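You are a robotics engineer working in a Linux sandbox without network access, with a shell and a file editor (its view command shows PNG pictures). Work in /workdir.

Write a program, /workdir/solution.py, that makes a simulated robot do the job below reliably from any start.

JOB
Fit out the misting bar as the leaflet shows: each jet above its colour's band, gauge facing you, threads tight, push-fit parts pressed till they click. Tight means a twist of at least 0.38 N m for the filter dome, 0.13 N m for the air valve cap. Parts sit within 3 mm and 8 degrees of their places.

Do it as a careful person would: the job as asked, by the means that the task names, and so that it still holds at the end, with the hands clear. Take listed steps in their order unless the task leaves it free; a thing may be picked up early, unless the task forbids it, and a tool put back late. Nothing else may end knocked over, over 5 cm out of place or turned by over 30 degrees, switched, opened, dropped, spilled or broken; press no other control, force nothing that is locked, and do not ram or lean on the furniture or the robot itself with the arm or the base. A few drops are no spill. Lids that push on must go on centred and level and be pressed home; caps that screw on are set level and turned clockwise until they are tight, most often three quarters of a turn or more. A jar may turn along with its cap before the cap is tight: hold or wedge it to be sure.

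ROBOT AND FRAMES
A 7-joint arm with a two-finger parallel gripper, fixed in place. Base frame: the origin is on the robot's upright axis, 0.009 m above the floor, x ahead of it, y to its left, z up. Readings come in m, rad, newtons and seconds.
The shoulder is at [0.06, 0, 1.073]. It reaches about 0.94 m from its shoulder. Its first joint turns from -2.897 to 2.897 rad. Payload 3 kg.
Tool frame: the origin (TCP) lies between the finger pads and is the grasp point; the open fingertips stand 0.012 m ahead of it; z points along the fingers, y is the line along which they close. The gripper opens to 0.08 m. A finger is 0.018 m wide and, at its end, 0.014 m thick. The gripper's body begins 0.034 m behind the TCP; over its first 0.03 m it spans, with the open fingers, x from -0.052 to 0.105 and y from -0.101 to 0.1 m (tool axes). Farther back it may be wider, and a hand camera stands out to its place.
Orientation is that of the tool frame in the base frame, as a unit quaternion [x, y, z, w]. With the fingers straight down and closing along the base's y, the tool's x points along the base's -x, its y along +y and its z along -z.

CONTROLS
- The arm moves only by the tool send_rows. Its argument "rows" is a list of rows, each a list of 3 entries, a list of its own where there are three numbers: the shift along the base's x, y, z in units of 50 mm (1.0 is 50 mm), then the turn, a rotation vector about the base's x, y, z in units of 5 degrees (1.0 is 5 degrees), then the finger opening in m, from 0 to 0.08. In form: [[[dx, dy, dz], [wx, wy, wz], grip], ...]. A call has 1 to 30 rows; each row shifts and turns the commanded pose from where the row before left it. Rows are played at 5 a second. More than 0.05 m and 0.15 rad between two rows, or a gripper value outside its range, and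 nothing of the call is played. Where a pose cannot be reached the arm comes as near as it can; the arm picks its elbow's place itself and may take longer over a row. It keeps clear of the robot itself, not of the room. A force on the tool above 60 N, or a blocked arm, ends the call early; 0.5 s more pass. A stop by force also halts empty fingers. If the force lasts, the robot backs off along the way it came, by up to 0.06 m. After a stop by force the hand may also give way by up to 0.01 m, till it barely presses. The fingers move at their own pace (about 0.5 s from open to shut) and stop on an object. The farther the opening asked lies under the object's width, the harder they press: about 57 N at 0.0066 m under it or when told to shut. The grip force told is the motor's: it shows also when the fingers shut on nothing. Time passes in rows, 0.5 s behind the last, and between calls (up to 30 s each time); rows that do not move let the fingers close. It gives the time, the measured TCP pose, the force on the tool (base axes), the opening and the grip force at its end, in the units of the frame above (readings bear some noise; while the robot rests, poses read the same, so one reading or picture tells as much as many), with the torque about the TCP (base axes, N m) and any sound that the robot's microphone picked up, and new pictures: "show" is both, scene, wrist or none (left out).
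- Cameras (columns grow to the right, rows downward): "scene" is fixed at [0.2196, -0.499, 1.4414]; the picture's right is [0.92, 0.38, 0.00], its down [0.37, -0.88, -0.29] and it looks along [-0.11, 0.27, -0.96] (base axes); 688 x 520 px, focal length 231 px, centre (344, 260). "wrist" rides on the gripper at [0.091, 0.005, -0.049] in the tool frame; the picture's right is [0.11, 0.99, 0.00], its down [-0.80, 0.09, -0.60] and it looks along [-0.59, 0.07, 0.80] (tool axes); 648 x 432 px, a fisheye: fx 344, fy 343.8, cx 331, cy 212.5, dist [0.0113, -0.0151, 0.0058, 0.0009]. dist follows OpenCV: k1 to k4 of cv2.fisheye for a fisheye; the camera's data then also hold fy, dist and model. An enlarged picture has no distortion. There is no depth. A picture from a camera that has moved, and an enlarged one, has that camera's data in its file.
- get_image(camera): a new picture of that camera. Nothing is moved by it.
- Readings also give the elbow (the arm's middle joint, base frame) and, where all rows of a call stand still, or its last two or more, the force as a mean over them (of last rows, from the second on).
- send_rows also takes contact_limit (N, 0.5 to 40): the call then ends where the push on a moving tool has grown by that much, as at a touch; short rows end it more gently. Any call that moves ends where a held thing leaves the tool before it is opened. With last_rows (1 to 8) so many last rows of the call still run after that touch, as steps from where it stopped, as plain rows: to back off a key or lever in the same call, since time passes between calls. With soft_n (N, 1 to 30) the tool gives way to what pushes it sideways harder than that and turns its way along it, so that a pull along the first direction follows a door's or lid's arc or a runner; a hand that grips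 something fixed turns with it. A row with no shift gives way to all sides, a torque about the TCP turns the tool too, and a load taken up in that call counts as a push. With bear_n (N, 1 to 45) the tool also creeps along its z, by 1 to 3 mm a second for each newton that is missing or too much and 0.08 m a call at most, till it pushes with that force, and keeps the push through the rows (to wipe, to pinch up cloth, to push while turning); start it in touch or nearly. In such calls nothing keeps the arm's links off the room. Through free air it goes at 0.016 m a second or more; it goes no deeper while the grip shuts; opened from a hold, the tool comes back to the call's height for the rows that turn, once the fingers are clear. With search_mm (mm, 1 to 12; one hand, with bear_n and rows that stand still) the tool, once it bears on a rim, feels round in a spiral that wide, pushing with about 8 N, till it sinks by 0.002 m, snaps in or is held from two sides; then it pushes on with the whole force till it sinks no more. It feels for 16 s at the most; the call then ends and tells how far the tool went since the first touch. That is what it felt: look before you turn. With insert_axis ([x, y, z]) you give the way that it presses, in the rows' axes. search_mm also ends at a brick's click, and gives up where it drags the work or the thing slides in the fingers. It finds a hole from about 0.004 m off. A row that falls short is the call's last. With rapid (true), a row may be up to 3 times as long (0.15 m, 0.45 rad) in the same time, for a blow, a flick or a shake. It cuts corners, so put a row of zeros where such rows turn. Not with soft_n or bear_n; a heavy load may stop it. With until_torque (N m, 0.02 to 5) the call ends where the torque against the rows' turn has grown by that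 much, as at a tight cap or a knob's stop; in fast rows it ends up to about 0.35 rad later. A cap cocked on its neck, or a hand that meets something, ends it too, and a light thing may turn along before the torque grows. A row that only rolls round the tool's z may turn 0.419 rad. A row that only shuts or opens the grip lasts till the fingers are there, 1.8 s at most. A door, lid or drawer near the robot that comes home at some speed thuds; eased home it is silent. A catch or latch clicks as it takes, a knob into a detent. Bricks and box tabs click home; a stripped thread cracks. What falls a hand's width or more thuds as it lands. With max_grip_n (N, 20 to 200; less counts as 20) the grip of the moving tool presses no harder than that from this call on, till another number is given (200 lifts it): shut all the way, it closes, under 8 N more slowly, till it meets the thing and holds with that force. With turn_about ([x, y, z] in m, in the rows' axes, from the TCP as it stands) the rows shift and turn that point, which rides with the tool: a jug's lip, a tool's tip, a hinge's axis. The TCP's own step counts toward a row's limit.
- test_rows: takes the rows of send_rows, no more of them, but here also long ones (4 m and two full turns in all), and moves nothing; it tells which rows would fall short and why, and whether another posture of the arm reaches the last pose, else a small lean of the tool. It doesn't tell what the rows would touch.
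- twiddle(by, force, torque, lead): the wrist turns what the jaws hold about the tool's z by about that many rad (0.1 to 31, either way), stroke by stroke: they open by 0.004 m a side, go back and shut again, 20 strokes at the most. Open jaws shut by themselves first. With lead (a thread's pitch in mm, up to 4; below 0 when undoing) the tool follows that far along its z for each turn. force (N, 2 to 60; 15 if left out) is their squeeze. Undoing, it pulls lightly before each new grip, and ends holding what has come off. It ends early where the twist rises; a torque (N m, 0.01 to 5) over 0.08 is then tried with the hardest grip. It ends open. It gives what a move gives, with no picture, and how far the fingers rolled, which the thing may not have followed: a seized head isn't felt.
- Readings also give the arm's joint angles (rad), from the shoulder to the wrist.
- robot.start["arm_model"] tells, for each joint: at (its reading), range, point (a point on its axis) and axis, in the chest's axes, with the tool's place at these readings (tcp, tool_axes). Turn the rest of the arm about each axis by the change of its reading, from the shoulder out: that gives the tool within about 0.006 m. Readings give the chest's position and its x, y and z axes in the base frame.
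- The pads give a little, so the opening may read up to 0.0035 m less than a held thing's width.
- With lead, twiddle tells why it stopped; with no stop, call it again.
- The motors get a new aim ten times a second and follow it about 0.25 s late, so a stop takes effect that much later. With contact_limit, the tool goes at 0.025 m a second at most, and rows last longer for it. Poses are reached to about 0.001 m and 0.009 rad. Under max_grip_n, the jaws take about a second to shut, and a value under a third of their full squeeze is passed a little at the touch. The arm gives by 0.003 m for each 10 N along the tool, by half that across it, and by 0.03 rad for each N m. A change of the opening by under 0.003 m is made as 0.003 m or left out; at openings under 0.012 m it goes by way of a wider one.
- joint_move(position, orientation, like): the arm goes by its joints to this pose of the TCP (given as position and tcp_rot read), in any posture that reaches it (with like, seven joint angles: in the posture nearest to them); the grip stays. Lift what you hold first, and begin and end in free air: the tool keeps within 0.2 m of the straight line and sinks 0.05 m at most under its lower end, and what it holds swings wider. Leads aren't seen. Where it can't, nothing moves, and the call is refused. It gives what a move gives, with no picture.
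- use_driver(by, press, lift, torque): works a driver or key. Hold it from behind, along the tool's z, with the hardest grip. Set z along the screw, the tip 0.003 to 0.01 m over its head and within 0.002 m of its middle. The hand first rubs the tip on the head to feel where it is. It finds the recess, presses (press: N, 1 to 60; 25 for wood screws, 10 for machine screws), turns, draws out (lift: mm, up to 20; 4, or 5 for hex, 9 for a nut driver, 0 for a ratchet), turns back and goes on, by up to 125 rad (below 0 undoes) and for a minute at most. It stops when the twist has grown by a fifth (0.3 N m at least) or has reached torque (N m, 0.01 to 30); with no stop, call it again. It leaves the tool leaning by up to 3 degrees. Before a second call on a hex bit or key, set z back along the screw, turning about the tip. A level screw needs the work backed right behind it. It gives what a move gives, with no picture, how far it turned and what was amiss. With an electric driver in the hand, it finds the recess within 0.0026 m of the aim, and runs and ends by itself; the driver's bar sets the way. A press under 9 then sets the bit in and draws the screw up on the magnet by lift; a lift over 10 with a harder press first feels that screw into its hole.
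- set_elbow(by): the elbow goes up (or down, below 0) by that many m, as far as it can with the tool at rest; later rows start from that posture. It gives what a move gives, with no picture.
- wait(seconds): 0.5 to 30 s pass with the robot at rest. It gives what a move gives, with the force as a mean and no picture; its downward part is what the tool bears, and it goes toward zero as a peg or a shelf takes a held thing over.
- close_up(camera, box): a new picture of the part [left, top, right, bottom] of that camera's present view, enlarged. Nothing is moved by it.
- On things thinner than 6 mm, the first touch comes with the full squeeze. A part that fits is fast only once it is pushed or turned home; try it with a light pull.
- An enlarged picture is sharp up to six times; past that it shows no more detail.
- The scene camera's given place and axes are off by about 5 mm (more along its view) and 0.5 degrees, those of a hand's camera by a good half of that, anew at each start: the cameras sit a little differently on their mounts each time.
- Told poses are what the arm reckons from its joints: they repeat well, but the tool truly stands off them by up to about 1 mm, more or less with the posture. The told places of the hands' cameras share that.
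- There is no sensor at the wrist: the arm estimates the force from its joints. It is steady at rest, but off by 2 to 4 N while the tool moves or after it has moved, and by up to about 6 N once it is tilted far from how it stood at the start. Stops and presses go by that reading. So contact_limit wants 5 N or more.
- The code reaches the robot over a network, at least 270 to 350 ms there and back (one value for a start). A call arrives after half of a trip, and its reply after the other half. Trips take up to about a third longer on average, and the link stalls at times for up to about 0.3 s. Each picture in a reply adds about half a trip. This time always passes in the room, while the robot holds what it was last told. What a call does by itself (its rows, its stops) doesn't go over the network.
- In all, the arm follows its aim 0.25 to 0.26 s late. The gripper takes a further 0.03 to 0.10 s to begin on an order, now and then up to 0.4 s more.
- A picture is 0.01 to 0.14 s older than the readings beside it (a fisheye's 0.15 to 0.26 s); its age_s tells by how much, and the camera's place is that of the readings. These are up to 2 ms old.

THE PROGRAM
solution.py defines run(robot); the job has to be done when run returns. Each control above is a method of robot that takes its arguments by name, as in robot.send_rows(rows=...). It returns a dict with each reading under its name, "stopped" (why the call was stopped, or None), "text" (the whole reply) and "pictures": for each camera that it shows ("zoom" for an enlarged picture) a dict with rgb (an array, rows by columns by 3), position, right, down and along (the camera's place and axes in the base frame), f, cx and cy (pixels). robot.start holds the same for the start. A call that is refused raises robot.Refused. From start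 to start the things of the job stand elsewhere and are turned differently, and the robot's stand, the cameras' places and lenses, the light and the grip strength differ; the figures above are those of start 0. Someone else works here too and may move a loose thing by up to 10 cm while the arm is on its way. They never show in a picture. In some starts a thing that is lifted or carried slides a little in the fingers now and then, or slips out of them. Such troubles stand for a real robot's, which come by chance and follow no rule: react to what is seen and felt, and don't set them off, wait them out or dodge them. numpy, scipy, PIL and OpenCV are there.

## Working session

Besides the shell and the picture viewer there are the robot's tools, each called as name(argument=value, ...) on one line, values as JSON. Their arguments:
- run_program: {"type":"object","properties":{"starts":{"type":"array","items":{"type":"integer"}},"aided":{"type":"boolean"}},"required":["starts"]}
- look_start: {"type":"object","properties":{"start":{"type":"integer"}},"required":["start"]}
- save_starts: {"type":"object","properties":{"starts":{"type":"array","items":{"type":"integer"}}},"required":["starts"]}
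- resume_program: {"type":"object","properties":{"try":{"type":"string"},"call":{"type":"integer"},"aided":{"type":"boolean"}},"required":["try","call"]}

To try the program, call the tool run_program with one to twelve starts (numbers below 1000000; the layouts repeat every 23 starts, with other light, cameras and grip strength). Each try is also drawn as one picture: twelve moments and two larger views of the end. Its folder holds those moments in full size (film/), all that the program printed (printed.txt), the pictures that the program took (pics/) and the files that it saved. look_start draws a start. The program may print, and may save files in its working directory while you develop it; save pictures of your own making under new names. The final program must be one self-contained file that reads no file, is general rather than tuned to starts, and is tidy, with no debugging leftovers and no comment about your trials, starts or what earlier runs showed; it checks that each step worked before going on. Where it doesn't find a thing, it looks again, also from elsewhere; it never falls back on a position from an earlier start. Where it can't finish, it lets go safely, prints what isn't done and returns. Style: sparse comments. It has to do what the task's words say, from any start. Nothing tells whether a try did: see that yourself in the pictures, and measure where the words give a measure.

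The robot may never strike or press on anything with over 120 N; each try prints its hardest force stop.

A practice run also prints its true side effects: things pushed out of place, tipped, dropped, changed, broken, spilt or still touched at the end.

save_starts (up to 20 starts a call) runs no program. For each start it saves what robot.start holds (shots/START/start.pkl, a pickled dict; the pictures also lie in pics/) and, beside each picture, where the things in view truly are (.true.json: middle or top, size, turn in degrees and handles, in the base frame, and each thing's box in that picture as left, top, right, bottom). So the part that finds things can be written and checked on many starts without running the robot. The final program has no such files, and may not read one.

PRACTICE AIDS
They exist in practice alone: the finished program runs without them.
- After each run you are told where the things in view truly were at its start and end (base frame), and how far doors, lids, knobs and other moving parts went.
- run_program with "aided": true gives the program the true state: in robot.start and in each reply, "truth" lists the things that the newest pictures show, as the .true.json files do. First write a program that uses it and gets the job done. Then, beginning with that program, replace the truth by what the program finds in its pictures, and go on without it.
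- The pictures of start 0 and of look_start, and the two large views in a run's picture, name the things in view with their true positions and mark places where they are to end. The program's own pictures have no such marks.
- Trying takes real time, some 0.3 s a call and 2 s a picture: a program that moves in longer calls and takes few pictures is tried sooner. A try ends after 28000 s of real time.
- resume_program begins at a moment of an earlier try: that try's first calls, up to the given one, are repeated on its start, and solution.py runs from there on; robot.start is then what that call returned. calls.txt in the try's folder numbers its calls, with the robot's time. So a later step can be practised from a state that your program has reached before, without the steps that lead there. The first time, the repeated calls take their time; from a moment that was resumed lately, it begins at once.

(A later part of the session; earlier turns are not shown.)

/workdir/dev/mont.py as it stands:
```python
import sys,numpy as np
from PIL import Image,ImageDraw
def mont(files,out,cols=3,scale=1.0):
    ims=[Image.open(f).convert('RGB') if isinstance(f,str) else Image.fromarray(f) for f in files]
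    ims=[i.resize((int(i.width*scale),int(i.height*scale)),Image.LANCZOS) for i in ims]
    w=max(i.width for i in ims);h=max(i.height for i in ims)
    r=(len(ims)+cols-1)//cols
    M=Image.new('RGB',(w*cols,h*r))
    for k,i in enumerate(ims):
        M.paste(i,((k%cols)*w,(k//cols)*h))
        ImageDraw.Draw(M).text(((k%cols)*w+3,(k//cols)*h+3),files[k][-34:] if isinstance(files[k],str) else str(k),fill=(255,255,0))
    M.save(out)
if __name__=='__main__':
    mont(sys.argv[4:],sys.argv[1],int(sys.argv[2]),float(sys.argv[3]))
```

```bash
cd /workdir; cat src/g_arm.py src/h_plan.py
```

```text
# ---------------------------------------------------------------- the arm

FINGERS_DOWN = np.diag([-1.0, 1.0, -1.0])


class Setback(Exception):
    """A step did not work out; it may be tried again."""


def hand_down(yaw, pitch=0.0):
    """Fingers down with the camera looking along yaw; a positive pitch swings the fingers that way too."""
    return turn(UP * yaw) @ turn(-EY * pitch) @ FINGERS_DOWN


class Arm:
    def __init__(self, robot):
        self.robot = robot
        start, model = robot.start, robot.start["arm_model"]
        chest = Pose(start["chest position"], np.array(start["chest axes"]).T)
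        self.rest = np.array(model["at"])
        self.limits = np.array(model["range"])
        self.pivots, self.axes = chest(model["point"]), unit(np.array(model["axis"]) @ chest.R.T)
        self.rest_tool = chest * Pose(model["tcp"], np.array(model["tool_axes"]).T)
        self.shoulder = self.pivots[0]
        self.clicked = False
        self.note(start)
        self.aim, self.opening = self.tool, min(self.width, 0.08)
        self.mount = np.zeros(6)
        self.lens = robot.get_image(camera="wrist")["pictures"]["wrist"]
        self.eye = self.tool.inv() * View(self.lens).told

    def note(self, reply):
        self.reply = reply
        self.tool = Pose(reply["position"], Rotation.from_quat(reply["tcp_rot"]).as_matrix())
        self.joints = np.array(reply["joint angles"])
        self.force, self.torque = np.array(reply["ft_force"]), np.array(reply["torque"])
        self.width = reply["gripper_width"]
        self.clicked |= any(sound in str(reply.get("heard")) for sound in ("snap", "click"))
        return reply

    def bearing(self, point):
        return azimuth(point - self.shoulder)

    def split(self, pose):
        """A tool pose's roll from the arm's own direction, and its tilt as a rotation vector in the arm's axes."""
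        R = turn(-UP * self.bearing(pose.p)) @ pose.R
        tilt = swing(-UP, R[:, 2])
        middle = -self.limits[6].mean()
        return wrap(azimuth(-(tilt.T @ R)[:, 0]) - middle) + middle, rotvec(tilt)

    def between(self, a, b):
        """Poses from a to b, turning the way round that the wrist allows."""
        (roll_a, tilt_a), (roll_b, tilt_b) = self.split(a), self.split(b)
        sweep = abs(roll_b - roll_a) + norm(tilt_b - tilt_a) + abs(wrap(self.bearing(b.p) - self.bearing(a.p)))
        count = int(max(norm(b.p - a.p) / 0.03, sweep / 0.14)) + 1
        poses = []
        for u in np.arange(1, count + 1) / count:
            p = a.p + u * (b.p - a.p)
            poses.append(Pose(p, turn(UP * self.bearing(p)) @ turn(tilt_a + u * (tilt_b - tilt_a))
                              @ hand_down(roll_a + u * (roll_b - roll_a))))
        return poses

    def forward(self, q):
        link, pivots, axes = Pose(), [], []
        for pivot, axis, change in zip(self.pivots, self.axes, q - self.rest):
            pivots.append(link(pivot))
            axes.append(link.R @ axis)
            R = turn(axis * change)
            link = link * Pose(pivot - R @ pivot, R)
        return link * self.rest_tool, np.array(pivots), np.array(axes)

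    def solve(self, pose):
        """Joint angles for a tool pose with the elbow up and some room to every limit, or None."""
        wrist, shoulder = self.rest_tool.local(self.pivots[5]), pose.local(self.shoulder)
        links = np.linalg.norm(np.diff(self.pivots[[1, 3, 5]], axis=0), axis=1)
        if np.hypot(norm(shoulder[:2]) - norm(wrist[:2]), shoulder[2] - wrist[2]) > links.sum() - 3 * MM:
            return None
        q = np.array([self.bearing(pose.p), 0.6, 0, 1.7, 0, 0.85, -self.split(pose)[0]])
        low, high = self.limits[:, 0] + 0.1, self.limits[:, 1] - 0.1
        low[3] = 0.55
        weight = np.array([1, 1, 0.35, 1, 0.7, 1, 1])
        for _ in range(30):
            q = np.clip(q, low, high)
            tool, pivots, axes = self.forward(q)
            error = np.concatenate([pose.p - tool.p, 0.3 * rotvec(pose.R @ tool.R.T)])
            if norm(error) < 0.5 * MM:
                return q
            J = np.vstack([np.cross(axes, tool.p - pivots).T, 0.3 * axes.T])
            free = weight
            for _ in range(2):
                step = free ** 2 * (J.T @ np.linalg.solve(J * free ** 2 @ J.T + 1e-5 * np.eye(6), error))
                free = np.where((q + step < low) & (q <= low) | (q + step > high) & (q >= high), 0, free)
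            q = q + step * min(1, 0.5 / np.abs(step).max())
        return None

    def rows(self, poses, stride, spin=0.14):
        rows, last = [], self.aim
        for pose in poses:
            shift, swivel = pose.p - last.p, rotvec(pose.R @ last.R.T)
            count = int(max(norm(shift) / stride, norm(swivel) / spin) * 0.999) + 1
            rows += [[(shift / count / 0.05).tolist(), (np.degrees(swivel) / count / 5).tolist(), self.opening]] * count
            last = pose
        return rows

    def move(self, *poses, stride=0.035, spin=0.14, settle=1, **options):
        """Goes through the poses; returns why it was stopped on the way, or None."""
        rows = self.rows(poses + poses[-1:] * settle, stride, spin)
        for i in range(0, len(rows), 30):
            stopped = self.note(self.robot.send_rows(rows=rows[i:i + 30], **options))["stopped"]
            if stopped or "bear_n" in options:
                self.aim = self.tool
                return stopped
        self.aim = poses[-1]
        return None

    def go(self, *poses, stride=0.035):
        """Moves through free air."""
        far = norm(poses[-1].p - self.tool.p) > 8 * MM
        stopped = self.move(*poses, stride=stride, settle=2)
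        miss, twist = self.tool.p - self.aim.p, rotvec(self.tool.R @ self.aim.R.T)
        if far:
            share = 1.0 if norm(miss) > MM else 0.4
            self.aim = Pose(self.aim.p + share * miss, turn(twist * (1.0 if norm(twist) > 0.012 else 0.4)) @ self.aim.R)
        if stopped or norm(miss) > 0.015 or norm(twist) > 0.1:
            raise Setback(f"the arm did not get through ({stopped or 'out of reach'})")

    def grip(self, opening, force=200):
        self.opening = float(np.clip(opening, 0, 0.08))
        self.move(self.aim, max_grip_n=force)
        return self.width

    def twiddle(self, **how):
        stopped = self.note(self.robot.twiddle(**how))["stopped"]
        self.aim, self.opening = self.tool, min(self.width, 0.08)
        return stopped

    def camera(self, tool=None):
        """The hand camera as it would stand with the tool at that pose."""
        view = View(self.lens, tool or self.tool, opening=self.width)
        view.told = view.tool * self.eye
        view.remount(self.mount)
        return view

    def aimed_at(self, point, R, distance, ahead=0.0):
        """The tool pose that has the point in the middle of the picture, or that angle further from the fingers."""
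        eye = self.camera(Pose(R=R)).cam
        return Pose(point - eye.p - distance * turn(R[:, 1] * ahead) @ eye.axis, R)

    def picture(self):
        return View(self.robot.get_image(camera="wrist")["pictures"]["wrist"], self.tool, self.mount, self.width)

    def close_up(self, point, radius):
        view = self.camera()
        half = np.clip(np.arctan(radius / norm(point - view.cam.p)) * view.f[0], 50, view.size[1] / 2)
        middle = np.clip(view.project(point), half, view.size - half)
        box = [int(round(x)) for x in (*(middle - half), *(middle + half))]
        return View(self.robot.close_up(camera="wrist", box=box)["pictures"]["zoom"], self.tool, self.mount, self.width)


# ---------------------------------------------------------------- planning

SNUG, ROOMY, WIDE = 2, 6, 14
MOST_LEAN = np.radians(54)
FINGER_PLAY = {SNUG: 3.5 * MM, ROOMY: 8 * MM, WIDE: 8 * MM}


@lru_cache(maxsize=256)
def hand_points(opening, first_box=0):
    """Points on the hand (opening in mm), with a margin round all but the fingers."""
    points = []
    for i, (low, high) in list(enumerate(hand_boxes(opening * MM)))[first_box:]:
        margin, step = (0, 3.5 * MM) if i < 6 else (3 * MM, 8 * MM) if i < 12 else (3 * MM, 14 * MM)
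        low, high = low - margin, high + margin
        grid = np.stack(np.meshgrid(*[np.linspace(a, b, int((b - a) / step) + 2) for a, b in zip(low, high)]), -1)
        points.append(grid[(np.isclose(grid, low) | np.isclose(grid, high)).any(-1)])
    return np.concatenate(points)


class Relief:
    """The heights of things over the bench, in cells of a millimetre, widened by each of the margins."""
    CORNER, SIZE = np.array([-0.65, -0.5, 0]), (1000, 1400)
    BALL = unit(np.random.default_rng(0).normal(size=(400, 3)))

    def __init__(self, bench, solids):
        self.frame = bench.bar * Pose(self.CORNER)
        heights = np.zeros(self.SIZE, np.float32)
        for frame, (low, high) in bench.slabs():
            corners = [low, [high[0], low[1], 0], high, [low[0], high[1], 0]]
            cv2.fillConvexPoly(heights, np.int32(self.cells(frame(corners))[::-1]).T.copy(), high[2])
        points = np.concatenate([pose(shape.skin) for shape, pose in solids] + [bench.leaflet_face(2 * MM)])
        np.maximum.at(heights, self.cells(points), np.float32(points[:, 2] - bench.level))
        self.maps = {0: heights}
        for margin in range(1, WIDE + 1):
            heights = cv2.dilate(heights, cv2.getStructuringElement((cv2.MORPH_CROSS, cv2.MORPH_RECT)[margin % 2], (3, 3)))
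            if margin in (SNUG, ROOMY, WIDE):
                self.maps[margin] = heights

    def cells(self, points):
        x, y, _ = np.round(self.frame.local(points) / MM).astype(int).T
        return np.clip(y, 0, self.SIZE[0] - 1), np.clip(x, 0, self.SIZE[1] - 1)

    def lift(self, points, margin):
        """How far the points must rise to be clear; below 0, the room left under them."""
        return float((self.maps[margin][self.cells(points)] + self.frame.p[2] - points[:, 2]).max())

    def hand_lift(self, tool, opening, margin, tips=True):
        return self.lift(tool(hand_points(round(opening / MM), 0 if tips else 2)), margin)

    def arm_lift(self, pivots, axes):
        wrist, elbow = pivots[5], pivots[3]
        middles = [wrist + side * axes[5] + share * (elbow - wrist) for side in (-0.005, 0.04, 0.08) for share in (0, 0.25, 0.5)]
        return self.lift(np.concatenate([middle + 0.056 * self.BALL for middle in middles]), ROOMY)


Grasp = namedtuple("Grasp", "cost tool opening width square")


class Planner:
    """Chooses how to take a part and how to set it down, among the given solids."""

    def __init__(self, arm, bench, solids):
        self.arm, self.bench, self.relief = arm, bench, Relief(bench, solids)

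    def reaches(self, tool):
        q = self.arm.solve(tool)
        return q is not None and self.relief.arm_lift(*self.arm.forward(q)[1:]) < 0

    def strain(self, tool):
        """Prefers the fingers upright or leaning outward, with the camera on the arm's side."""
        roll, tilt = self.arm.split(tool)
        return 0.12 * abs(roll) + 0.6 * abs(tilt[0]) + max(tilt[1], -0.3 * tilt[1])

    def approaches(self, part, pose):
        """Hand rotations for a grasp: cost, rotation, and whether the fingers close square to the part's axis."""
        axis, pitches = pose.axis, np.radians([0, -8, 8, -16, 16, -24, 24, -31, 31, -35, -40, -45, 45])
        if abs(axis[2]) > 0.7:
            lean = swing(UP * np.sign(axis[2]), axis)
            count = 4 if part.kind == "gauge" else 24
            first = azimuth(pose.R[:, 0] if part.kind == "gauge" else self.bench.bar.R[:, 0])
            return [(abs(pitch), lean @ hand_down(first + k * 2 * np.pi / count, pitch), True)
                    for k in range(count) for pitch in pitches]
        ways = []
        for k, pitch, roll in product(range(24), pitches, (0, -0.15, 0.15, -0.33, 0.33, -0.5, 0.5)):
            yaw, square = k * np.pi / 12, k % 12 == 0
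            R = hand_down(azimuth(axis) + yaw, pitch)
            if square and (roll == 0 or part.kind != "gauge"):
                ways.append((2.5 * abs(roll), turn(axis * roll) @ R, True))
            elif abs(roll) < 0.2 and part.kind not in ("dome", "cartridge", "riser"):
                cost = 0.5 + abs(np.sin(2 * yaw)) + (part.kind != "jet") * abs(np.sin(yaw)) + 4 * abs(roll)
                ways.append((cost, turn(heading(azimuth(axis) + yaw) * roll) @ R, False))
        return ways

    def grasp(self, part, pose, cost, R, square, margins):
        """The grasp with the hand turned like R, shifted a little if that makes room for it, or None."""
        handling = HANDLING[part.kind]
        by_faces = part.kind == "gauge" and abs(R[:, 1] @ pose.R[:, 1]) > 0.7
        grip = pose(UP * (handling.grip + 8 * by_faces) * self.bench.mm)
        if self.relief.hand_lift(Pose(grip, R), 0.03, margins[-1]) > 0.03:
            return None
        for margin, slide in product(margins, (0, 0.0055, -0.0055)):
            tool = Pose(grip - R @ [slide, 0, PAD_NOTCH[2]], R)
            x, y, z = tool.local(pose(part.shape.points)).T
            y = y[(np.abs(x) < 0.011) & (z < 0.011)]
            width = np.ptp(y)
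            if not square:
                tool = tool.shifted(R[:, 1] * (y.min() + width / 2))
            opening = min(width + 2 * FINGER_PLAY[margin], 0.08)
            lift = max(max(self.relief.hand_lift(tool, w, margin) for w in (opening, width)) + 1.2 * MM, 0)
            tool = tool.shifted(UP * lift)
            x, _, z = tool.local(grip) - UP * PAD_NOTCH[2]
            if abs(x) < 6 * MM and z < handling.leeway * MM:
                return Grasp(cost + 30 * lift + 100 * abs(slide) + (margin == SNUG), tool, opening, width, square)
        return None

    def grasps(self, part, pose, margins=(ROOMY, SNUG), toll=lambda R, square: 0):
        """The grasps that the arm can make, the best first; toll adds to their cost."""
        middle = pose(part.shape.middle)
        ways = [(cost + toll(R, square), R, square) for cost, R, square in self.approaches(part, pose)]
        queue = [(cost + self.strain(Pose(middle, R)), i, R, square) for i, (cost, R, square) in enumerate(ways) if cost < np.inf]
        heapify(queue)
        while queue:
            cost, i, *way = heappop(queue)
            if len(way) == 1:
                if self.reaches(way[0].tool):
                    yield way[0]
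            elif grasp := self.grasp(part, pose, cost, *way, margins):
                heappush(queue, (grasp.cost, i, grasp))

    def ease(self, part):
        return next((grasp.cost for grasp in self.grasps(part, part.pose)), np.inf)

    def seating(self, slot, hold, width):
        """The best turn of the held part on its seat, as its pose there, or None."""
        seats = [Pose(slot.seat.p, turn(UP * k * np.pi / 12) @ slot.seat.R) for k in range(24)]
        tools = [seat * hold.inv() for seat in seats]
        order = sorted(range(24), key=lambda k: self.strain(tools[k]) - 5 * (slot.kind == "gauge" and k == 0))
        for margin in (ROOMY, SNUG):
            clear = [k for k in order if self.relief.hand_lift(tools[k], min(width + 0.012, 0.08), margin, tips=False)
                     < (slot.depth / 2 if HANDLING[slot.kind].fixing == "loose" else 0)]
            for k in clear[:6]:
                if self.reaches(tools[k]) and self.reaches(tools[k].shifted(UP * 0.05 + heading(self.arm.bearing(tools[k].p)) * 0.004)):
                    return seats[k]
        return None

    def direct(self, part, pose, slot, margins=(ROOMY, SNUG)):
        """A grasp with which the part can go straight onto its seat, or None."""
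        def toll(R, square):
            lean = angle(-R[:, 2], pose.axis) if square else np.inf
            return lean if lean < MOST_LEAN else np.inf

        failed = []
        for grasp in self.grasps(part, pose, margins, toll):
            hold = grasp.tool.inv() * pose
            if all(angle(hold.axis, axis) > 0.05 for axis in failed):
                if self.seating(slot, hold, grasp.width):
                    return grasp
                failed.append(hold.axis)
        return None

    def free_spots(self, part, near):
        """Bare places on the bench, the roomy and near ones first."""
        bench, relief = self.bench, self.relief
        room = cv2.distanceTransform(np.uint8(relief.maps[SNUG] < MM), cv2.DIST_L2, 5) * MM
        spots = bench.bar([[x, y, 0] for x in np.arange(-0.36, 0.48, 0.015) for y in np.arange(bench.front + 0.06, 0, 0.015)])
        room = room[relief.cells(spots)]
        cost = (np.linalg.norm(spots - near, axis=1) - 6 * np.minimum(room, part.shape.reach + 0.04)
                + 2 * np.maximum(np.abs(np.linalg.norm((spots - self.arm.shoulder)[:, :2], axis=1) - 0.6) - 0.08, 0))
        chosen = []
        for i in np.argsort(cost):
            if room[i] > part.shape.reach + 0.008 and all(norm(spots[i] - spot) > 0.04 for spot in chosen):
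                chosen.append(spots[i])
        return chosen[:16]

    def rests(self, part, pose, tool, width):
        """Poses in which the part, held like that, can be set down on the bench."""
        hold, axis = tool.inv() * pose, pose.axis
        if part.kind == "ring" or (axis[2] > 0.7 and part.kind not in ("riser", "jet", "gauge")):
            axes = [UP * np.sign(axis[2])]
        else:
            sides = [azimuth(axis)] if abs(axis[2]) <= 0.7 else [azimuth(tool.R[:, 0]) + half for half in (0, np.pi)]
            axes = [unit(heading(side) + UP * LYING_PITCH.get(part.kind, 0)) for side in sides]
        turns = [swing(axis, new) @ pose.R for new in axes]
        if abs(axes[0][2]) < 0.7 and part.kind != "gauge":  # a lying part may be rolled till the fingers are level
            turns = [min((R @ turn(UP * roll) for roll in np.arange(-10, 11) * 0.06),
                         key=lambda R: abs((R @ hold.R.T)[2, 1]) + 0.2 * (R @ hold.R.T)[2, 2]) for R in turns]
        turns = [turn(UP * k * np.pi / 6) @ R for R in turns for k in range(12)]
        turns = [R for R in turns if part.kind != "gauge" or abs(R[2, 1]) > 0.9]
        for spot in self.free_spots(part, pose.p):
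            rests = [Pose(spot - (R @ part.shape.middle) * [1, 1, 0] - UP * (part.shape.points @ R[2]).min(), R) for R in turns]
            for rest in sorted(rests, key=lambda rest: self.strain(rest * hold.inv())):
                if self.relief.hand_lift(rest * hold.inv(), min(width + 0.012, 0.08), ROOMY) < 2 * MM:
                    yield rest

    def detour(self, part, slot, later=None):
        """A grasp, and a pose to set the part down in from which it is easier to fit, or None."""
        later, flip = later or self, part.pose.axis[2] < -0.7
        grasps = self.grasps(part, part.pose, toll=lambda R, square: np.inf if flip and R[2, 2] < -0.8 else 0)
        for grasp, margin in ((grasp, margin) for grasp in islice(grasps, 5) for margin in (WIDE, SNUG)):
            hold = grasp.tool.inv() * part.pose
            for rest in islice(self.rests(part, part.pose, grasp.tool, grasp.width), 80):
                askew = (rest.turned(turn(UP * yaw), rest(part.shape.middle)) for yaw in (-0.2, 0.2))
                if self.reaches(rest * hold.inv()) and (flip or all(later.direct(part, p, slot, (margin,)) for p in askew)):
                    return grasp, rest
        return None

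    def drag(self, part):
        """For a part that can't be gripped: the shut fingertips' pose on top of it and a shift to more room, or None."""
        relief, pose = self.relief, part.pose
        points, middle = pose(part.shape.points), pose(part.shape.middle)
        floor = self.bench.support(middle)
        room = cv2.distanceTransform(np.uint8(relief.maps[SNUG] < floor - self.bench.level + 4 * MM), cv2.DIST_L2, 5) * MM

        def snags(shift):
            return np.sum(relief.maps[0][relief.cells(points + shift)] + self.bench.level > points[:, 2] + 2 * MM)

        def gain(shift):
            before, after = np.minimum(room[relief.cells(np.array([middle, middle + shift]))], 0.045)
            rolling = norm(np.cross(shift, pose.axis)) * (abs(pose.axis[2]) < 0.7 and part.kind != "gauge")
            return after - before - 0.1 * norm(shift) - 2 * max(rolling - 0.01, 0)

        shifts = [heading(k * np.pi / 12) * length for k in range(24) for length in (0.008, 0.013, 0.02, 0.03, 0.045)]
        top = np.array([*middle[:2], points[:, 2].max()])
        tools = []
        for k, (pitch, roll) in product(range(24), [(0, 0)] + [t for a in (0.15, -0.15, 0.3, -0.3) for t in ((a, 0), (0, a))]):
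            R = hand_down(k * np.pi / 12, pitch) @ turn(EX * roll)
            tips = product([7 * np.sign(pitch)] if pitch else (0, 4, -4, 7, -7), [11 * np.sign(roll)] if roll else (0, 7, -7))
            tools += [Pose(top - R @ [x, y, 12] * MM, R) for x, y in tips]
        tools.sort(key=lambda tool: self.strain(tool) + 100 * norm((tool.p - top)[:2]) + 5 * norm(tool.axis[:2]))
        tools = list(islice((tool for tool in tools if relief.hand_lift(tool, 0, SNUG) < -2 * MM and self.reaches(tool)), 60))
        for shift in sorted(shifts, key=gain, reverse=True):
            if (gain(shift) > 2 * MM and self.bench.support(middle + shift + unit(shift) * 4 * MM) == floor
                    and max(snags(shift * u) for u in (0.25, 0.5, 0.75, 1)) <= snags(0) + 2):
                for tool in tools:
                    if all(relief.hand_lift(tool.shifted(shift * u), 0, SNUG) < -2 * MM for u in (0.3, 0.6, 1)):
                        return tool, shift
        return None

    def next_move(self, part, slot):
        grasp = self.direct(part, part.pose, slot)
        return (grasp, None) if grasp else self.detour(part, slot)
```

```bash
cd /workdir; cat dev/dbg.py dev/build.py dev/lib.py dev/ed.py
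```

```text
# ---- dev layer
import pickle, time, traceback
np.set_printoptions(precision=2,suppress=True,linewidth=200)
LOG=open('log.txt','w'); NP=[0]; J=[None]; VIEW=[None]
def L(*a): print(*a,file=LOG,flush=True)
def dumpv(v):
    d=dict(v.__dict__); d['cache']={}
    for k in('told','cam','tool'): d[k]=None if d[k] is None else (d[k].p,d[k].R)
    d['rgb']=None
    return d
def loc(p): return (J[0].bench.bar.local(p)*1e3).round(1) if J[0] and J[0].bench else p
def pos(po): return None if po is None else '%s tilt %.1f az %.0f'%(loc(po.p),np.degrees(angle(po.axis,UP)),np.degrees(azimuth(po.axis@J[0].bench.bar.R)))
def draw(view,items,name):
    im=np.clip(255*(view.rgb/255.)**0.7,0,255).astype(np.uint8).copy()
    for sh,po in items:
        if po is None: continue
        m=Match(view,sh,po,0.001)
        if m.count:
            for (u,v),s in zip(m.uv,m.support()): cv2.circle(im,(int(u*16),int(v*16)),24,(0,255,0) if s>.5 else (255,0,255),-1,cv2.LINE_AA,4)
    cv2.imwrite('d%03d_%s.jpg'%(NP[0],name.replace(' ','_')),im[...,::-1])
class Spy:
    def __init__(s,r): s.r=r; s.start=r.start; s.Refused=r.Refused
    def __getattr__(s,n):
        def f(**k):
            r=getattr(s.r,n)(**k); NP[0]+=1
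            if 'position' in r and n not in('close_up','get_image'):
                R=J[0].bench.bar.R if J[0] and J[0].bench else np.eye(3)
                L('  #%d'%NP[0],n[:4],len(k.get('rows',())),{a:b for a,b in k.items() if a!='rows'} or '','t%.0f'%r['time'],loc(r['position']),'F',(np.array(r['ft_force'])@R).round(0),'w%.1f g%.1f'%(r['gripper_width']*1e3,r['grip_force']),('TOUCH' if 'as was asked' in (r['stopped'] or '') else (r['stopped'] or '').split(';')[0]),r.get('heard',''),r.get('fingers rolled',''))
            return r
        return f
def wrapm(cls,name,post=None,pre=None):
    old=getattr(cls,name)
    def new(s,*a,**k):
        c=pre(s,*a,**k) if pre else None
        try: r=old(s,*a,**k)
        except Setback as e:
            if not getattr(e,'told',0): L('SETBACK',name,e); e.told=1
            if post and name in('sight','check_hold'): post(s,c,None,*a,**k)
            raise
        if post: post(s,c,r,*a,**k)
        return r
    setattr(cls,name,new)
def keepview(s,c,r,*a): VIEW[0]=r; pickle.dump(dumpv(r),open('v%03d.pkl'%NP[0],'wb'))
wrapm(Arm,'close_up',keepview)
def p_sight(s,c,r,part,slot=None):
    pose=slot.seat if slot else c
    sc,po=s.bench.score; L(' %s#%d'%('seat' if slot else 'sight',NP[0]),part.name,'%.2f'%sc,pos(po),'moved',None if po is None else loc(po.p)-loc(pose.p)); draw(VIEW[0],[(part.shape,po)],'see_'+part.name)
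wrapm(Job,'sight',p_sight,lambda s,part,*a:part.pose)
def p_dial(s,c,r,*a): L(' dial',np.array(s.__dict__.pop('marks',())))
wrapm(Bench,'find_dial',p_dial)
def p_hold(s,c,r):
    g=UP*HANDLING[s.held.kind].grip*MM; po=s.arm.tool*s.hold
    L(' hold#%d'%NP[0],s.held.name,'%.2f'%s.bench.likeness(VIEW[0],s.held,po,())[0],'d',(s.hold(g)-c(g))*1e3,'rot',np.degrees(rotvec(s.hold.R@c.R.T)),'grip',s.hold(g)*1e3); draw(VIEW[0],[(s.held.shape,po)],'hold_'+s.held.name)
wrapm(Job,'check_hold',p_hold,lambda s:s.hold)
def p_mouth(s,c,r,slot):
    L(' mouth#%d'%NP[0],r@s.bench.bar.R*1e3,'q',s.arm.joints); draw(VIEW[0],[(slot.host[0],slot.host[1].shifted(r))],'mouth_'+slot.name)
wrapm(Job,'sight_mouth',p_mouth)
wrapm(Job,'insert',lambda s,c,r,slot:L(' inserted: tool-home',loc(s.arm.tool.p)-loc(r.p),'lean %.0f'%np.degrees(angle(r.axis,-UP))))
P2=lambda p:p and (p.p,p.R)
def save(s,part,slot):
    B=s.bench; Lf=B.leaflet
    L('== #%d'%NP[0],'slot',s.slots.index(slot),part.name,pos(part.pose))
    pickle.dump(dict(bar=P2(B.bar),sc=B.mm/MM,mount=s.arm.mount,white=B.white,bands=B.bands,parts=[(P2(p.pose),p.fitted,p.hue) for p in B.parts],rack=P2(B.rack),board=P2(B.board),peg=P2(B.sites.get('peg')),leaf=Lf and (P2(Lf[0]),Lf[1]),wood=B.wood,front=B.front,slot=s.slots.index(slot)),open('s%03d.pkl'%NP[0],'wb'))
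wrapm(Job,'advance',None,save)
def p_fill(s,c,r,slot):
    L('FILLED' if r else 'FAILED',slot.name)
    if not r: print('FAILED',slot.name)
wrapm(Job,'fill',p_fill)
wrapm(Job,'__init__',None,lambda s,r:J.__setitem__(0,s))
def restore(d):
    P=lambda p:p and Pose(*p)
    ca,rb=Bench.__dict__['colour_at'],Bench.read_bands; Bench.colour_at=staticmethod(lambda s:d['white']); Bench.read_bands=lambda s,v:d['bands']
    B=Bench(P(d['bar']),d['sc'],[]); Bench.colour_at,Bench.read_bands=ca,rb
    for p,(q,f,h) in zip(B.parts,d['parts']): p.pose,p.fitted,p.hue=P(q),f,h
    B.rack,B.board,B.wood,B.front=P(d['rack']),P(d['board']),d['wood'],d['front']; B.leaflet=d['leaf'] and (P(d['leaf'][0]),d['leaf'][1])
    if d['peg']: B.sites['peg']=P(d['peg'])
    return B
_run=run; STATE=None; ONLY=None
def run(robot):
    robot=Spy(robot)
    try:
        if STATE is None and ONLY is None: return _run(robot)
        job=Job(robot)
        if STATE is None: job.find_bar(); job.survey(); first=0
        else:
            d=pickle.loads(STATE); job.bench=restore(d); job.arm.mount=d['mount']; job.slots=job.bench.slots(); first=d['slot']
        for i in ONLY or range(first,18): job.fill(job.slots[i])
    except Exception: traceback.print_exc(file=LOG); LOG.flush(); print(traceback.format_exc()[-600:])
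import sys,glob
# build.py [state.pkl|-] [slots...]
s=''.join(open(f).read() for f in sorted(glob.glob('/workdir/src/*.py')))+open('/workdir/dev/dbg.py').read()
a=sys.argv[1:]
if a and a[0]!='-': s+='STATE=%r\n'%open(a[0],'rb').read()
if a[1:]: s+='ONLY=%r\n'%[int(x) for x in a[1:]]
open('/workdir/solution.py','w').write(s); compile(s,'s','exec')
import pickle,sys,glob,json,time
exec(''.join(open(f).read() for f in sorted(glob.glob('/workdir/src/*.py'))))
from mont import mont
np.set_printoptions(precision=4,suppress=True,linewidth=200)
def draw(view,items,crop=None,others=()):
    im=np.clip(255*(view.rgb/255.)**0.8,0,255).astype(np.uint8).copy(); U=[]
    for sh,po in items:
        m=Match(view,sh,po,0.001,others)
        if not m.count: continue
        for (u,v),s in zip(m.uv,m.support()): cv2.circle(im,(int(u*16),int(v*16)),16,(0,255,0) if s>.5 else (255,0,255),-1,cv2.LINE_AA,4)
        U.append(m.uv)
    if crop and U:
        U=np.concatenate(U); c=(U.min(0)+U.max(0))/2; h=(U.max(0)-U.min(0)).max()/2*1.4+3
        im=cv2.warpAffine(im,np.array([[1,0,h-c[0]],[0,1,h-c[1]]])*crop/2/h,(crop,crop),flags=cv2.INTER_AREA)
    elif crop: im=cv2.resize(im,(crop,crop))
    return im
def truth(s):
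    th={}
    for k in range(s%23,32,23):
      for c in ('scene','wrist'):
        for t in json.load(open(f'/workdir/shots/{k}/pics/000_{c}.true.json'))['things']:
            if not any(n==t['name'] and (norm(np.array(c)-t['centre'])<.01 or 'mist' not in n) for n,c in th): th[(t['name'],tuple(t['centre']))]=t
    return list(th.values())
def undump(d):
    v=View.__new__(View); v.__dict__.update(d); v.cache={}
    for k in('told','cam','tool'): setattr(v,k,None if d[k] is None else Pose(*d[k]))
    return v
def survey(s):
    f=sorted(glob.glob(f'/workdir/runs/*_start{s}/survey.pkl'))[-1]
    D,b,st=pickle.load(open(f,'rb')); V={}
    for n,d in D: V.setdefault(n,[]).append(undump(d))
    return V,Pose(*b),st
def cal(s):
    V,_,st=survey(s); p,R,sc,mount=pickle.load(open('/workdir/dev/cal.pkl','rb'))[s]
    for vs in V.values():
        for v in vs: v.remount(mount)
    return V,Pose(p,R),sc,mount,st
class FakeRobot:
    def __init__(s,st): s.start=st
    def get_image(s,camera): return s.start
def bench(s):
    V,bar,sc,m,st=cal(s); B=Bench(bar,sc,V['cal']); d=pickle.load(open(f'/workdir/dev/bench/bench{s}.pkl','rb')); P=lambda p:p and Pose(*p)
    for p,q in zip(B.parts,d['parts']): p.pose=P(q)
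    B.rack,B.board,B.wood,B.front=P(d['rack']),P(d['board']),d['wood'],d['front']; B.leaflet=d['leaf'] and (P(d['leaf'][0]),d['leaf'][1])
    if d['peg']: B.sites['peg']=P(d['peg'])
    A=Arm(FakeRobot(st)); A.mount=m
    return B,A,V
def sub(f,*pairs):
    f='/workdir/'+(f if '/' in f else 'src/'+f); s=open(f).read()
    for a,b in pairs:
        if isinstance(a,tuple):
            i=s.index(a[0]); j=s.index(a[1],i) if a[1] else len(s); s=s[:i]+b+s[j:]
        else:
            assert a in s,a; s=s.replace(a,b)
    open(f,'w').write(s)
```

```bash
cd /workdir; for s in 0 2 21; do echo "=========== $s"; awk '/slot 1 ring/{p=1} /slot 2 /{p=0} p' runs/023_start$s/log.txt | head -60 | cut -c1-170; done
```

```text
=========== 0
== #75 slot 1 ring [-252.6 -127.2   26.6] tilt 0.4 az 175
  #76 send 26  t202 [-251.9 -126.8   79.7] F [ 1. -0. -0.] w62.9 g0.0   
 sight#77 ring 0.97 [-251.8 -126.8   26.7] tilt 0.4 az 83 moved [0.8 0.4 0.1]
  #78 send 4  t204 [-250.7 -126.4   67.3] F [-0. -0.  0.] w62.9 g0.0   
  #79 send 8 {'contact_limit': 9} t207 [-252.6 -126.7   33.8] F [1. 0. 0.] w62.9 g0.1   
  #80 send 2 {'max_grip_n': 20} t209 [-252.6 -126.6   33.5] F [-0.  0.  0.] w54.8 g16.6   
  #81 send 2 {'max_grip_n': 200} t210 [-252.6 -126.6   33.5] F [-0.  0.  0.] w66.6 g0.0   
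  #82 send 2 {'max_grip_n': 200} t212 [-252.6 -126.6   33.5] F [-0.  0.  0.] w55.5 g0.0   
  #83 send 14  t215 [-252.7 -127.4   46.3] F [ 1. -0.  0.] w55.5 g0.1   
  #84 send 6  t218 [-252.8 -127.2   66.1] F [ 1. -1.  1.] w55.5 g0.1   
  #85 send 20  t222 [-142.7    0.7   88.3] F [0. 1. 1.] w55.5 g0.1   
SETBACK check_hold the ring is not seen in the fingers
 hold#86 ring 0.00 d [0. 0. 0.] rot [0. 0. 0.] grip [0.63 0.   3.84]
  #87 send 5  t225 [-142.8    0.4  118. ] F [ 0. -1. -0.] w55.5 g0.1   
SETBACK check_hold the ring is not seen in the fingers
 hold#88 ring 0.00 d [0. 0. 0.] rot [0. 0. 0.] grip [0.63 0.   3.84]
  #89 send 2 {'max_grip_n': 200} t227 [-142.7    0.4  117.8] F [-0. -1. -0.] w65.5 g0.1   
  #90 send 6  t229 [-142.4    0.2  163. ] F [ 1.  0. -0.] w65.5 g0.1   
== #90 slot 1 ring None
  #91 send 10  t232 [-106.9  -21.6  250.6] F [ 1.  0. -0.] w79.5 g0.0   
  #93 send 26  t239 [ 452.4 -183.9  340.4] F [-1.  1. -0.] w79.5 g0.1   
  #95 send 14  t243 [ 223.  -136.2  337.9] F [-0.  0.  0.] w79.5 g0.1   
  #97 send 15  t248 [ -35.3 -121.2  337.8] F [-1. -0.  0.] w79.5 g0.1   
  #99 send 15  t252 [-274.1 -144.3  340.5] F [ 1.  1. -1.] w79.5 g0.1   
  #101 send 10  t256 [-227.7  -39.3  327.5] F [-1.  0.  0.] w79.5 g0.1   
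  #103 send 14  t260 [-16.3 -24.  335.2] F [ 1. -0. -0.] w79.5 g0.0   
  #105 send 14  t264 [205.  -35.2 335.3] F [1. 1. 0.] w79.5 g0.0   
  #107 send 13  t268 [411.4 -69.6 327.5] F [ 1.  1. -2.] w79.5 g0.0   
  #109 send 30  t276 [-255.4 -126.8   81. ] F [ 1.  0. -0.] w62.5 g0.1   
  #110 send 1  t277 [-255.4 -127.    81. ] F [ 1.  0. -0.] w62.5 g0.1   
 sight#111 ring 0.97 [-252.3 -127.8   26.7] tilt 0.4 az 100 moved [ 1.7 -0.7  0.2]
  #112 send 4  t280 [-252.1 -127.7   68.3] F [-0. -0.  0.] w62.5 g0.1   
  #113 send 9 {'contact_limit': 9} t282 [-252.1 -127.9   33. ] F [ 0. -1.  1.] w62.5 g0.0   
  #114 send 2 {'max_grip_n': 20} t284 [-252.  -128.    32.9] F [ 1. -1.  1.] w55.1 g17.0   
  #115 send 2 {'max_grip_n': 200} t286 [-252.  -128.    32.9] F [ 0. -1.  1.] w67.0 g0.1   
  #116 send 2 {'max_grip_n': 200} t287 [-252.  -128.    32.9] F [ 0. -1.  1.] w56.2 g0.2   
  #117 send 14  t291 [-252.2 -128.3   45.1] F [ 0. -0.  2.] w56.2 g0.2   
  #118 send 6  t293 [-252.3 -127.9   65.2] F [2. 0. 0.] w56.2 g0.2   
  #119 send 20  t298 [-142.7   -0.5   86.6] F [ 1. -1.  1.] w56.2 g0.1   
SETBACK check_hold the ring is not seen in the fingers
 hold#120 ring 0.00 d [0. 0. 0.] rot [0. 0. 0.] grip [-0.31 -0.    3.19]
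  #121 send 5  t301 [-142.7   -0.3  116.5] F [ 1. -0.  1.] w56.2 g0.2   
SETBACK check_hold the ring is not seen in the fingers
 hold#122 ring 0.00 d [0. 0. 0.] rot [0. 0. 0.] grip [-0.31 -0.    3.19]
  #123 send 2 {'max_grip_n': 200} t303 [-142.7   -0.3  116.3] F [ 1. -0.  1.] w66.2 g0.0   
  #124 send 6  t305 [-142.7   -0.4  162.1] F [-0. -0.  1.] w66.2 g0.1   
== #124 slot 1 ring None
  #125 send 10  t308 [-106.   -22.1  250.5] F [ 0. -0. -1.] w79.9 g0.2   
  #127 send 26  t315 [ 452.4 -182.9  339.9] F [-1.  0.  1.] w79.9 g0.0   
  #129 send 14  t319 [ 221.2 -136.6  337.7] F [-1.  0.  0.] w79.9 g0.0   
  #131 send 15  t324 [ -35.4 -122.3  337.7] F [-0.  1.  0.] w79.9 g0.1   
  #133 send 15  t328 [-275.1 -144.4  340.6] F [ 1. -0. -2.] w79.9 g0.1   
  #135 send 10  t332 [-228.   -38.7  327.5] F [ 1. -1.  0.] w79.9 g0.1   
  #137 send 14  t336 [-15.6 -24.4 335.3] F [ 0. -1.  1.] w79.9 g0.0   
  #139 send 14  t340 [205.6 -35.  335.5] F [-1. -1. -0.] w79.9 g0.1   
  #141 send 13  t344 [412.  -70.  327.6] F [ 1. -0.  0.] w79.9 g0.1   
  #143 send 30  t353 [-254.8 -127.1   80.3] F [1. 0. 0.] w62.9 g0.1   
  #144 send 1  t354 [-254.7 -127.2   80.4] F [1. 0. 0.] w62.9 g0.0   
 sight#145 ring 0.97 [-252.4 -127.7   26.8] tilt 0.4 az 99 moved [ 1.7 -0.6  0.1]
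  #146 send 4  t356 [-252.7 -127.6   68.3] F [ 1. -0.  0.] w62.9 g0.0   
=========== 2
== #67 slot 1 ring [-183.6 -213.1   24.8] tilt 1.6 az -143
  #68 send 24  t161 [-184.6 -213.2   76.5] F [ 2. -0. -0.] w59.8 g0.1   
 sight#69 ring 0.96 [-183.4 -213.3   25.7] tilt 0.3 az 72 moved [ 0.2 -0.2  0.9]
  #70 send 4  t164 [-183.4 -213.1   64.5] F [1. 0. 0.] w59.8 g0.0   
  #71 send 8 {'contact_limit': 9} t166 [-183.3 -213.3   32.3] F [2. 1. 1.] w59.8 g0.1   
  #72 send 2 {'max_grip_n': 20} t168 [-183.2 -213.2   32.3] F [ 2. -0.  2.] w52.0 g18.5   
  #73 send 2 {'max_grip_n': 200} t169 [-183.2 -213.3   32.3] F [2. 0. 0.] w64.1 g0.1   
  #74 send 2 {'max_grip_n': 200} t171 [-183.2 -213.2   32.3] F [2. 0. 0.] w52.7 g2.6   
  #75 send 14  t174 [-183.4 -213.    44.6] F [ 2. -1. -1.] w52.6 g1.9   
  #76 send 6  t177 [-183.5 -212.8   64.3] F [ 2. -0. -2.] w52.6 g1.2   
  #77 send 23  t182 [-135.6    0.2   84.5] F [ 0.  0. -0.] w52.6 g1.5   
 hold#78 ring 0.95 d [-0.62  0.05  2.91] rot [ 0.01 -0.26  0.01] grip [-0.52  0.05  6.53]
 mouth#79 [1.14 2.15 0.2 ] q [ 1.28  0.49  0.03  2.08 -0.03  0.58  0.14]
  #80 send 3  t185 [-134.8    1.4   83.4] F [-0.  1. -0.] w52.4 g1.0   
  #81 send 6 {'contact_limit': 8} t187 [-134.7    1.3   71.3] F [ 1.  1. -0.] w52.7 g2.2   
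 inserted: tool-home [-0.6 -0.4  0.2] lean 0
  #82 send 2 {'max_grip_n': 200} t188 [-134.7    1.3   71.4] F [ 1.  1. -0.] w62.6 g0.0   
  #83 send 6  t191 [-134.1    1.1  116. ] F [ 1.  0. -1.] w62.6 g0.0   
 seat#84 ring 0.95 [-135.2    0.    59.4] tilt 1.3 az 62 moved [-0.1  0.   1.3]
FILLED ring
=========== 21
== #83 slot 1 ring [-221.  -195.4   24.1] tilt 1.2 az 69
  #84 send 24  t212 [-221.2 -195.    76. ] F [ 0. -1. -0.] w56.5 g0.1   
 sight#85 ring 0.96 [-221.1 -194.8   24.1] tilt 0.5 az 112 moved [-0.1  0.6  0. ]
  #86 send 10  t215 [-220.8 -194.3   75. ] F [ 2. -0. -0.] w56.5 g0.0   
 sight#87 ring 0.96 [-221.  -194.7   24.1] tilt 0.4 az 86 moved [0.1 0.1 0. ]
  #88 send 3  t218 [-221.5 -194.9   63.3] F [ 0. -0. -2.] w56.5 g0.1   
  #89 send 8 {'contact_limit': 9} t220 [-220.8 -194.1   30.4] F [ 0. -1. -1.] w56.5 g0.0   
  #90 send 2 {'max_grip_n': 20} t222 [-221.1 -194.8   30.5] F [0. 2. 1.] w49.1 g17.0   
  #91 send 2 {'max_grip_n': 200} t224 [-221.1 -194.8   30.5] F [0. 1. 1.] w61.0 g0.0   
  #92 send 2 {'max_grip_n': 200} t225 [-221.1 -194.8   30.5] F [0. 2. 1.] w50.0 g0.1   
  #93 send 14  t229 [-221.1 -194.8   43.4] F [ 1.  0. -2.] w50.0 g0.0   
  #94 send 6  t231 [-220.8 -194.7   63.5] F [-1.  0. -1.] w50.0 g0.1   
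  #95 send 23  t236 [-127.9    0.5   80.1] F [ 1.  1. -0.] w50.0 g0.1   
SETBACK check_hold the ring is not seen in the fingers
 hold#96 ring 0.00 d [0. 0. 0.] rot [0. 0. 0.] grip [-0.08  0.    3.41]
  #97 send 5  t239 [-128.1    0.3  109.9] F [ 1.  0. -2.] w50.0 g0.1   
SETBACK check_hold the ring is not seen in the fingers
 hold#98 ring 0.00 d [0. 0. 0.] rot [0. 0. 0.] grip [-0.08  0.    3.41]
  #99 send 2 {'max_grip_n': 200} t241 [-128.1    0.3  109.6] F [ 1.  0. -2.] w60.1 g0.2   
  #100 send 6  t243 [-128.    -0.4  155.1] F [ 0.  1. -0.] w60.1 g0.1   
== #100 slot 1 ring None
  #101 send 10  t246 [-109.   -26.2  241.9] F [ 0.  1. -1.] w79.9 g0.1   
  #103 send 25  t253 [ 431.1 -170.4  332.5] F [ 0.  1. -2.] w79.9 g0.0   
  #105 send 15  t257 [ 194.3 -132.8  329.9] F [-0.  0. -2.] w79.9 g0.0   
  #107 send 15  t262 [ -62.4 -129.9  330.4] F [-1.  0. -1.] w79.9 g0.0   
  #109 send 14  t266 [-274.5 -185.4  331.2] F [ 0.  0. -1.] w79.9 g0.1   
  #111 send 11  t270 [-229.2  -72.9  307.8] F [-0. -2. -1.] w79.9 g0.2   
  #113 send 13  t274 [-34.2 -26.4 326.8] F [-1.  0. -3.] w79.9 g0.0   
  #115 send 14  t278 [187.2 -31.5 327.1] F [-0.  1. -2.] w79.9 g0.1   
  #117 send 14  t282 [397.1 -60.4 319. ] F [ 3. -1. -1.] w79.9 g0.1   
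  #119 send 29  t291 [-221.6 -196.    81.9] F [-1. -1. -2.] w57.1 g0.0   
 sight#120 ring 0.97 [-221.1 -195.1   24.4] tilt 0.5 az 113 moved [0.9 0.5 1.1]
  #121 send 4  t293 [-221.1 -195.4   69.9] F [1. 0. 0.] w57.1 g0.0   
  #122 send 9 {'contact_limit': 9} t296 [-221.1 -195.6   31.2] F [-1. -1.  0.] w57.1 g0.0   
  #123 send 2 {'max_grip_n': 20} t298 [-221.1 -195.5   30.9] F [ 0.  0. -0.] w49.3 g15.8   
  #124 send 2 {'max_grip_n': 200} t300 [-221.1 -195.5   30.9] F [ 0.  0. -0.] w61.4 g0.0   
  #125 send 2 {'max_grip_n': 200} t301 [-221.1 -195.5   30.9] F [ 0.  0. -0.] w50.2 g0.1   
  #126 send 14  t305 [-221.2 -195.9   44. ] F [ 2. -0. -0.] w50.2 g0.1   
  #127 send 6  t307 [-220.8 -195.8   63.9] F [ 0.  1. -0.] w50.2 g0.2   
  #128 send 23  t312 [-127.7   -1.1   80.1] F [-0.  1. -2.] w50.2 g0.1   
SETBACK check_hold the ring is not seen in the fingers
 hold#129 ring 0.00 d [0. 0. 0.] rot [0. 0. 0.] grip [-0.33  0.    3.56]
  #130 send 5  t315 [-127.6   -0.8  110. ] F [ 1. -0. -2.] w50.2 g0.1   
SETBACK check_hold the ring is not seen in the fingers
 hold#131 ring 0.00 d [0. 0. 0.] rot [0. 0. 0.] grip [-0.33  0.    3.56]
  #132 send 2 {'max_grip_n': 200} t317 [-127.6   -0.8  109.9] F [ 1. -1. -2.] w60.3 g0.0   
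  #133 send 6  t319 [-127.9   -1.1  155.1] F [ 1. -0. -2.] w60.3 g0.0   
== #133 slot 1 ring None
  #134 send 10  t322 [-109.   -27.7  242.2] F [ 0.  0. -4.] w79.9 g0.1   
  #136 send 25  t329 [ 432.9 -171.   333.2] F [-2.  2. -0.] w79.9 g0.1   
  #138 send 15  t333 [ 193.8 -132.5  330.4] F [-2.  1. -2.] w79.9 g0.1   
  #140 send 15  t338 [ -62.6 -129.   330.6] F [-0. -0. -2.] w79.9 g0.0   
  #142 send 14  t342 [-274.5 -186.1  331.5] F [ 0. -0.  1.] w79.9 g0.0   
  #144 send 11  t346 [-228.9  -72.6  308.3] F [ 2.  1. -1.] w79.9 g0.1   
  #146 send 13  t350 [-34.5 -27.1 326.2] F [ 1. -0. -2.] w79.9 g0.1   
  #148 send 14  t354 [186.2 -31.7 326.3] F [ 2. -0. -0.] w79.9 g0.0   
  #150 send 14  t359 [396.7 -60.8 319.3] F [ 2.  0. -1.] w79.9 g0.1   
  #152 send 29  t367 [-222.2 -196.    82.7] F [ 0. -1.  0.] w57.1 g0.0   
 sight#153 ring 0.99 [-221.7 -195.4   24.4] tilt 0.4 az 116 moved [0.9 0.5 1.2]
  #154 send 3  t369 [-221.5 -195.2   70.6] F [ 1. -0. -1.] w57.1 g0.0   
```

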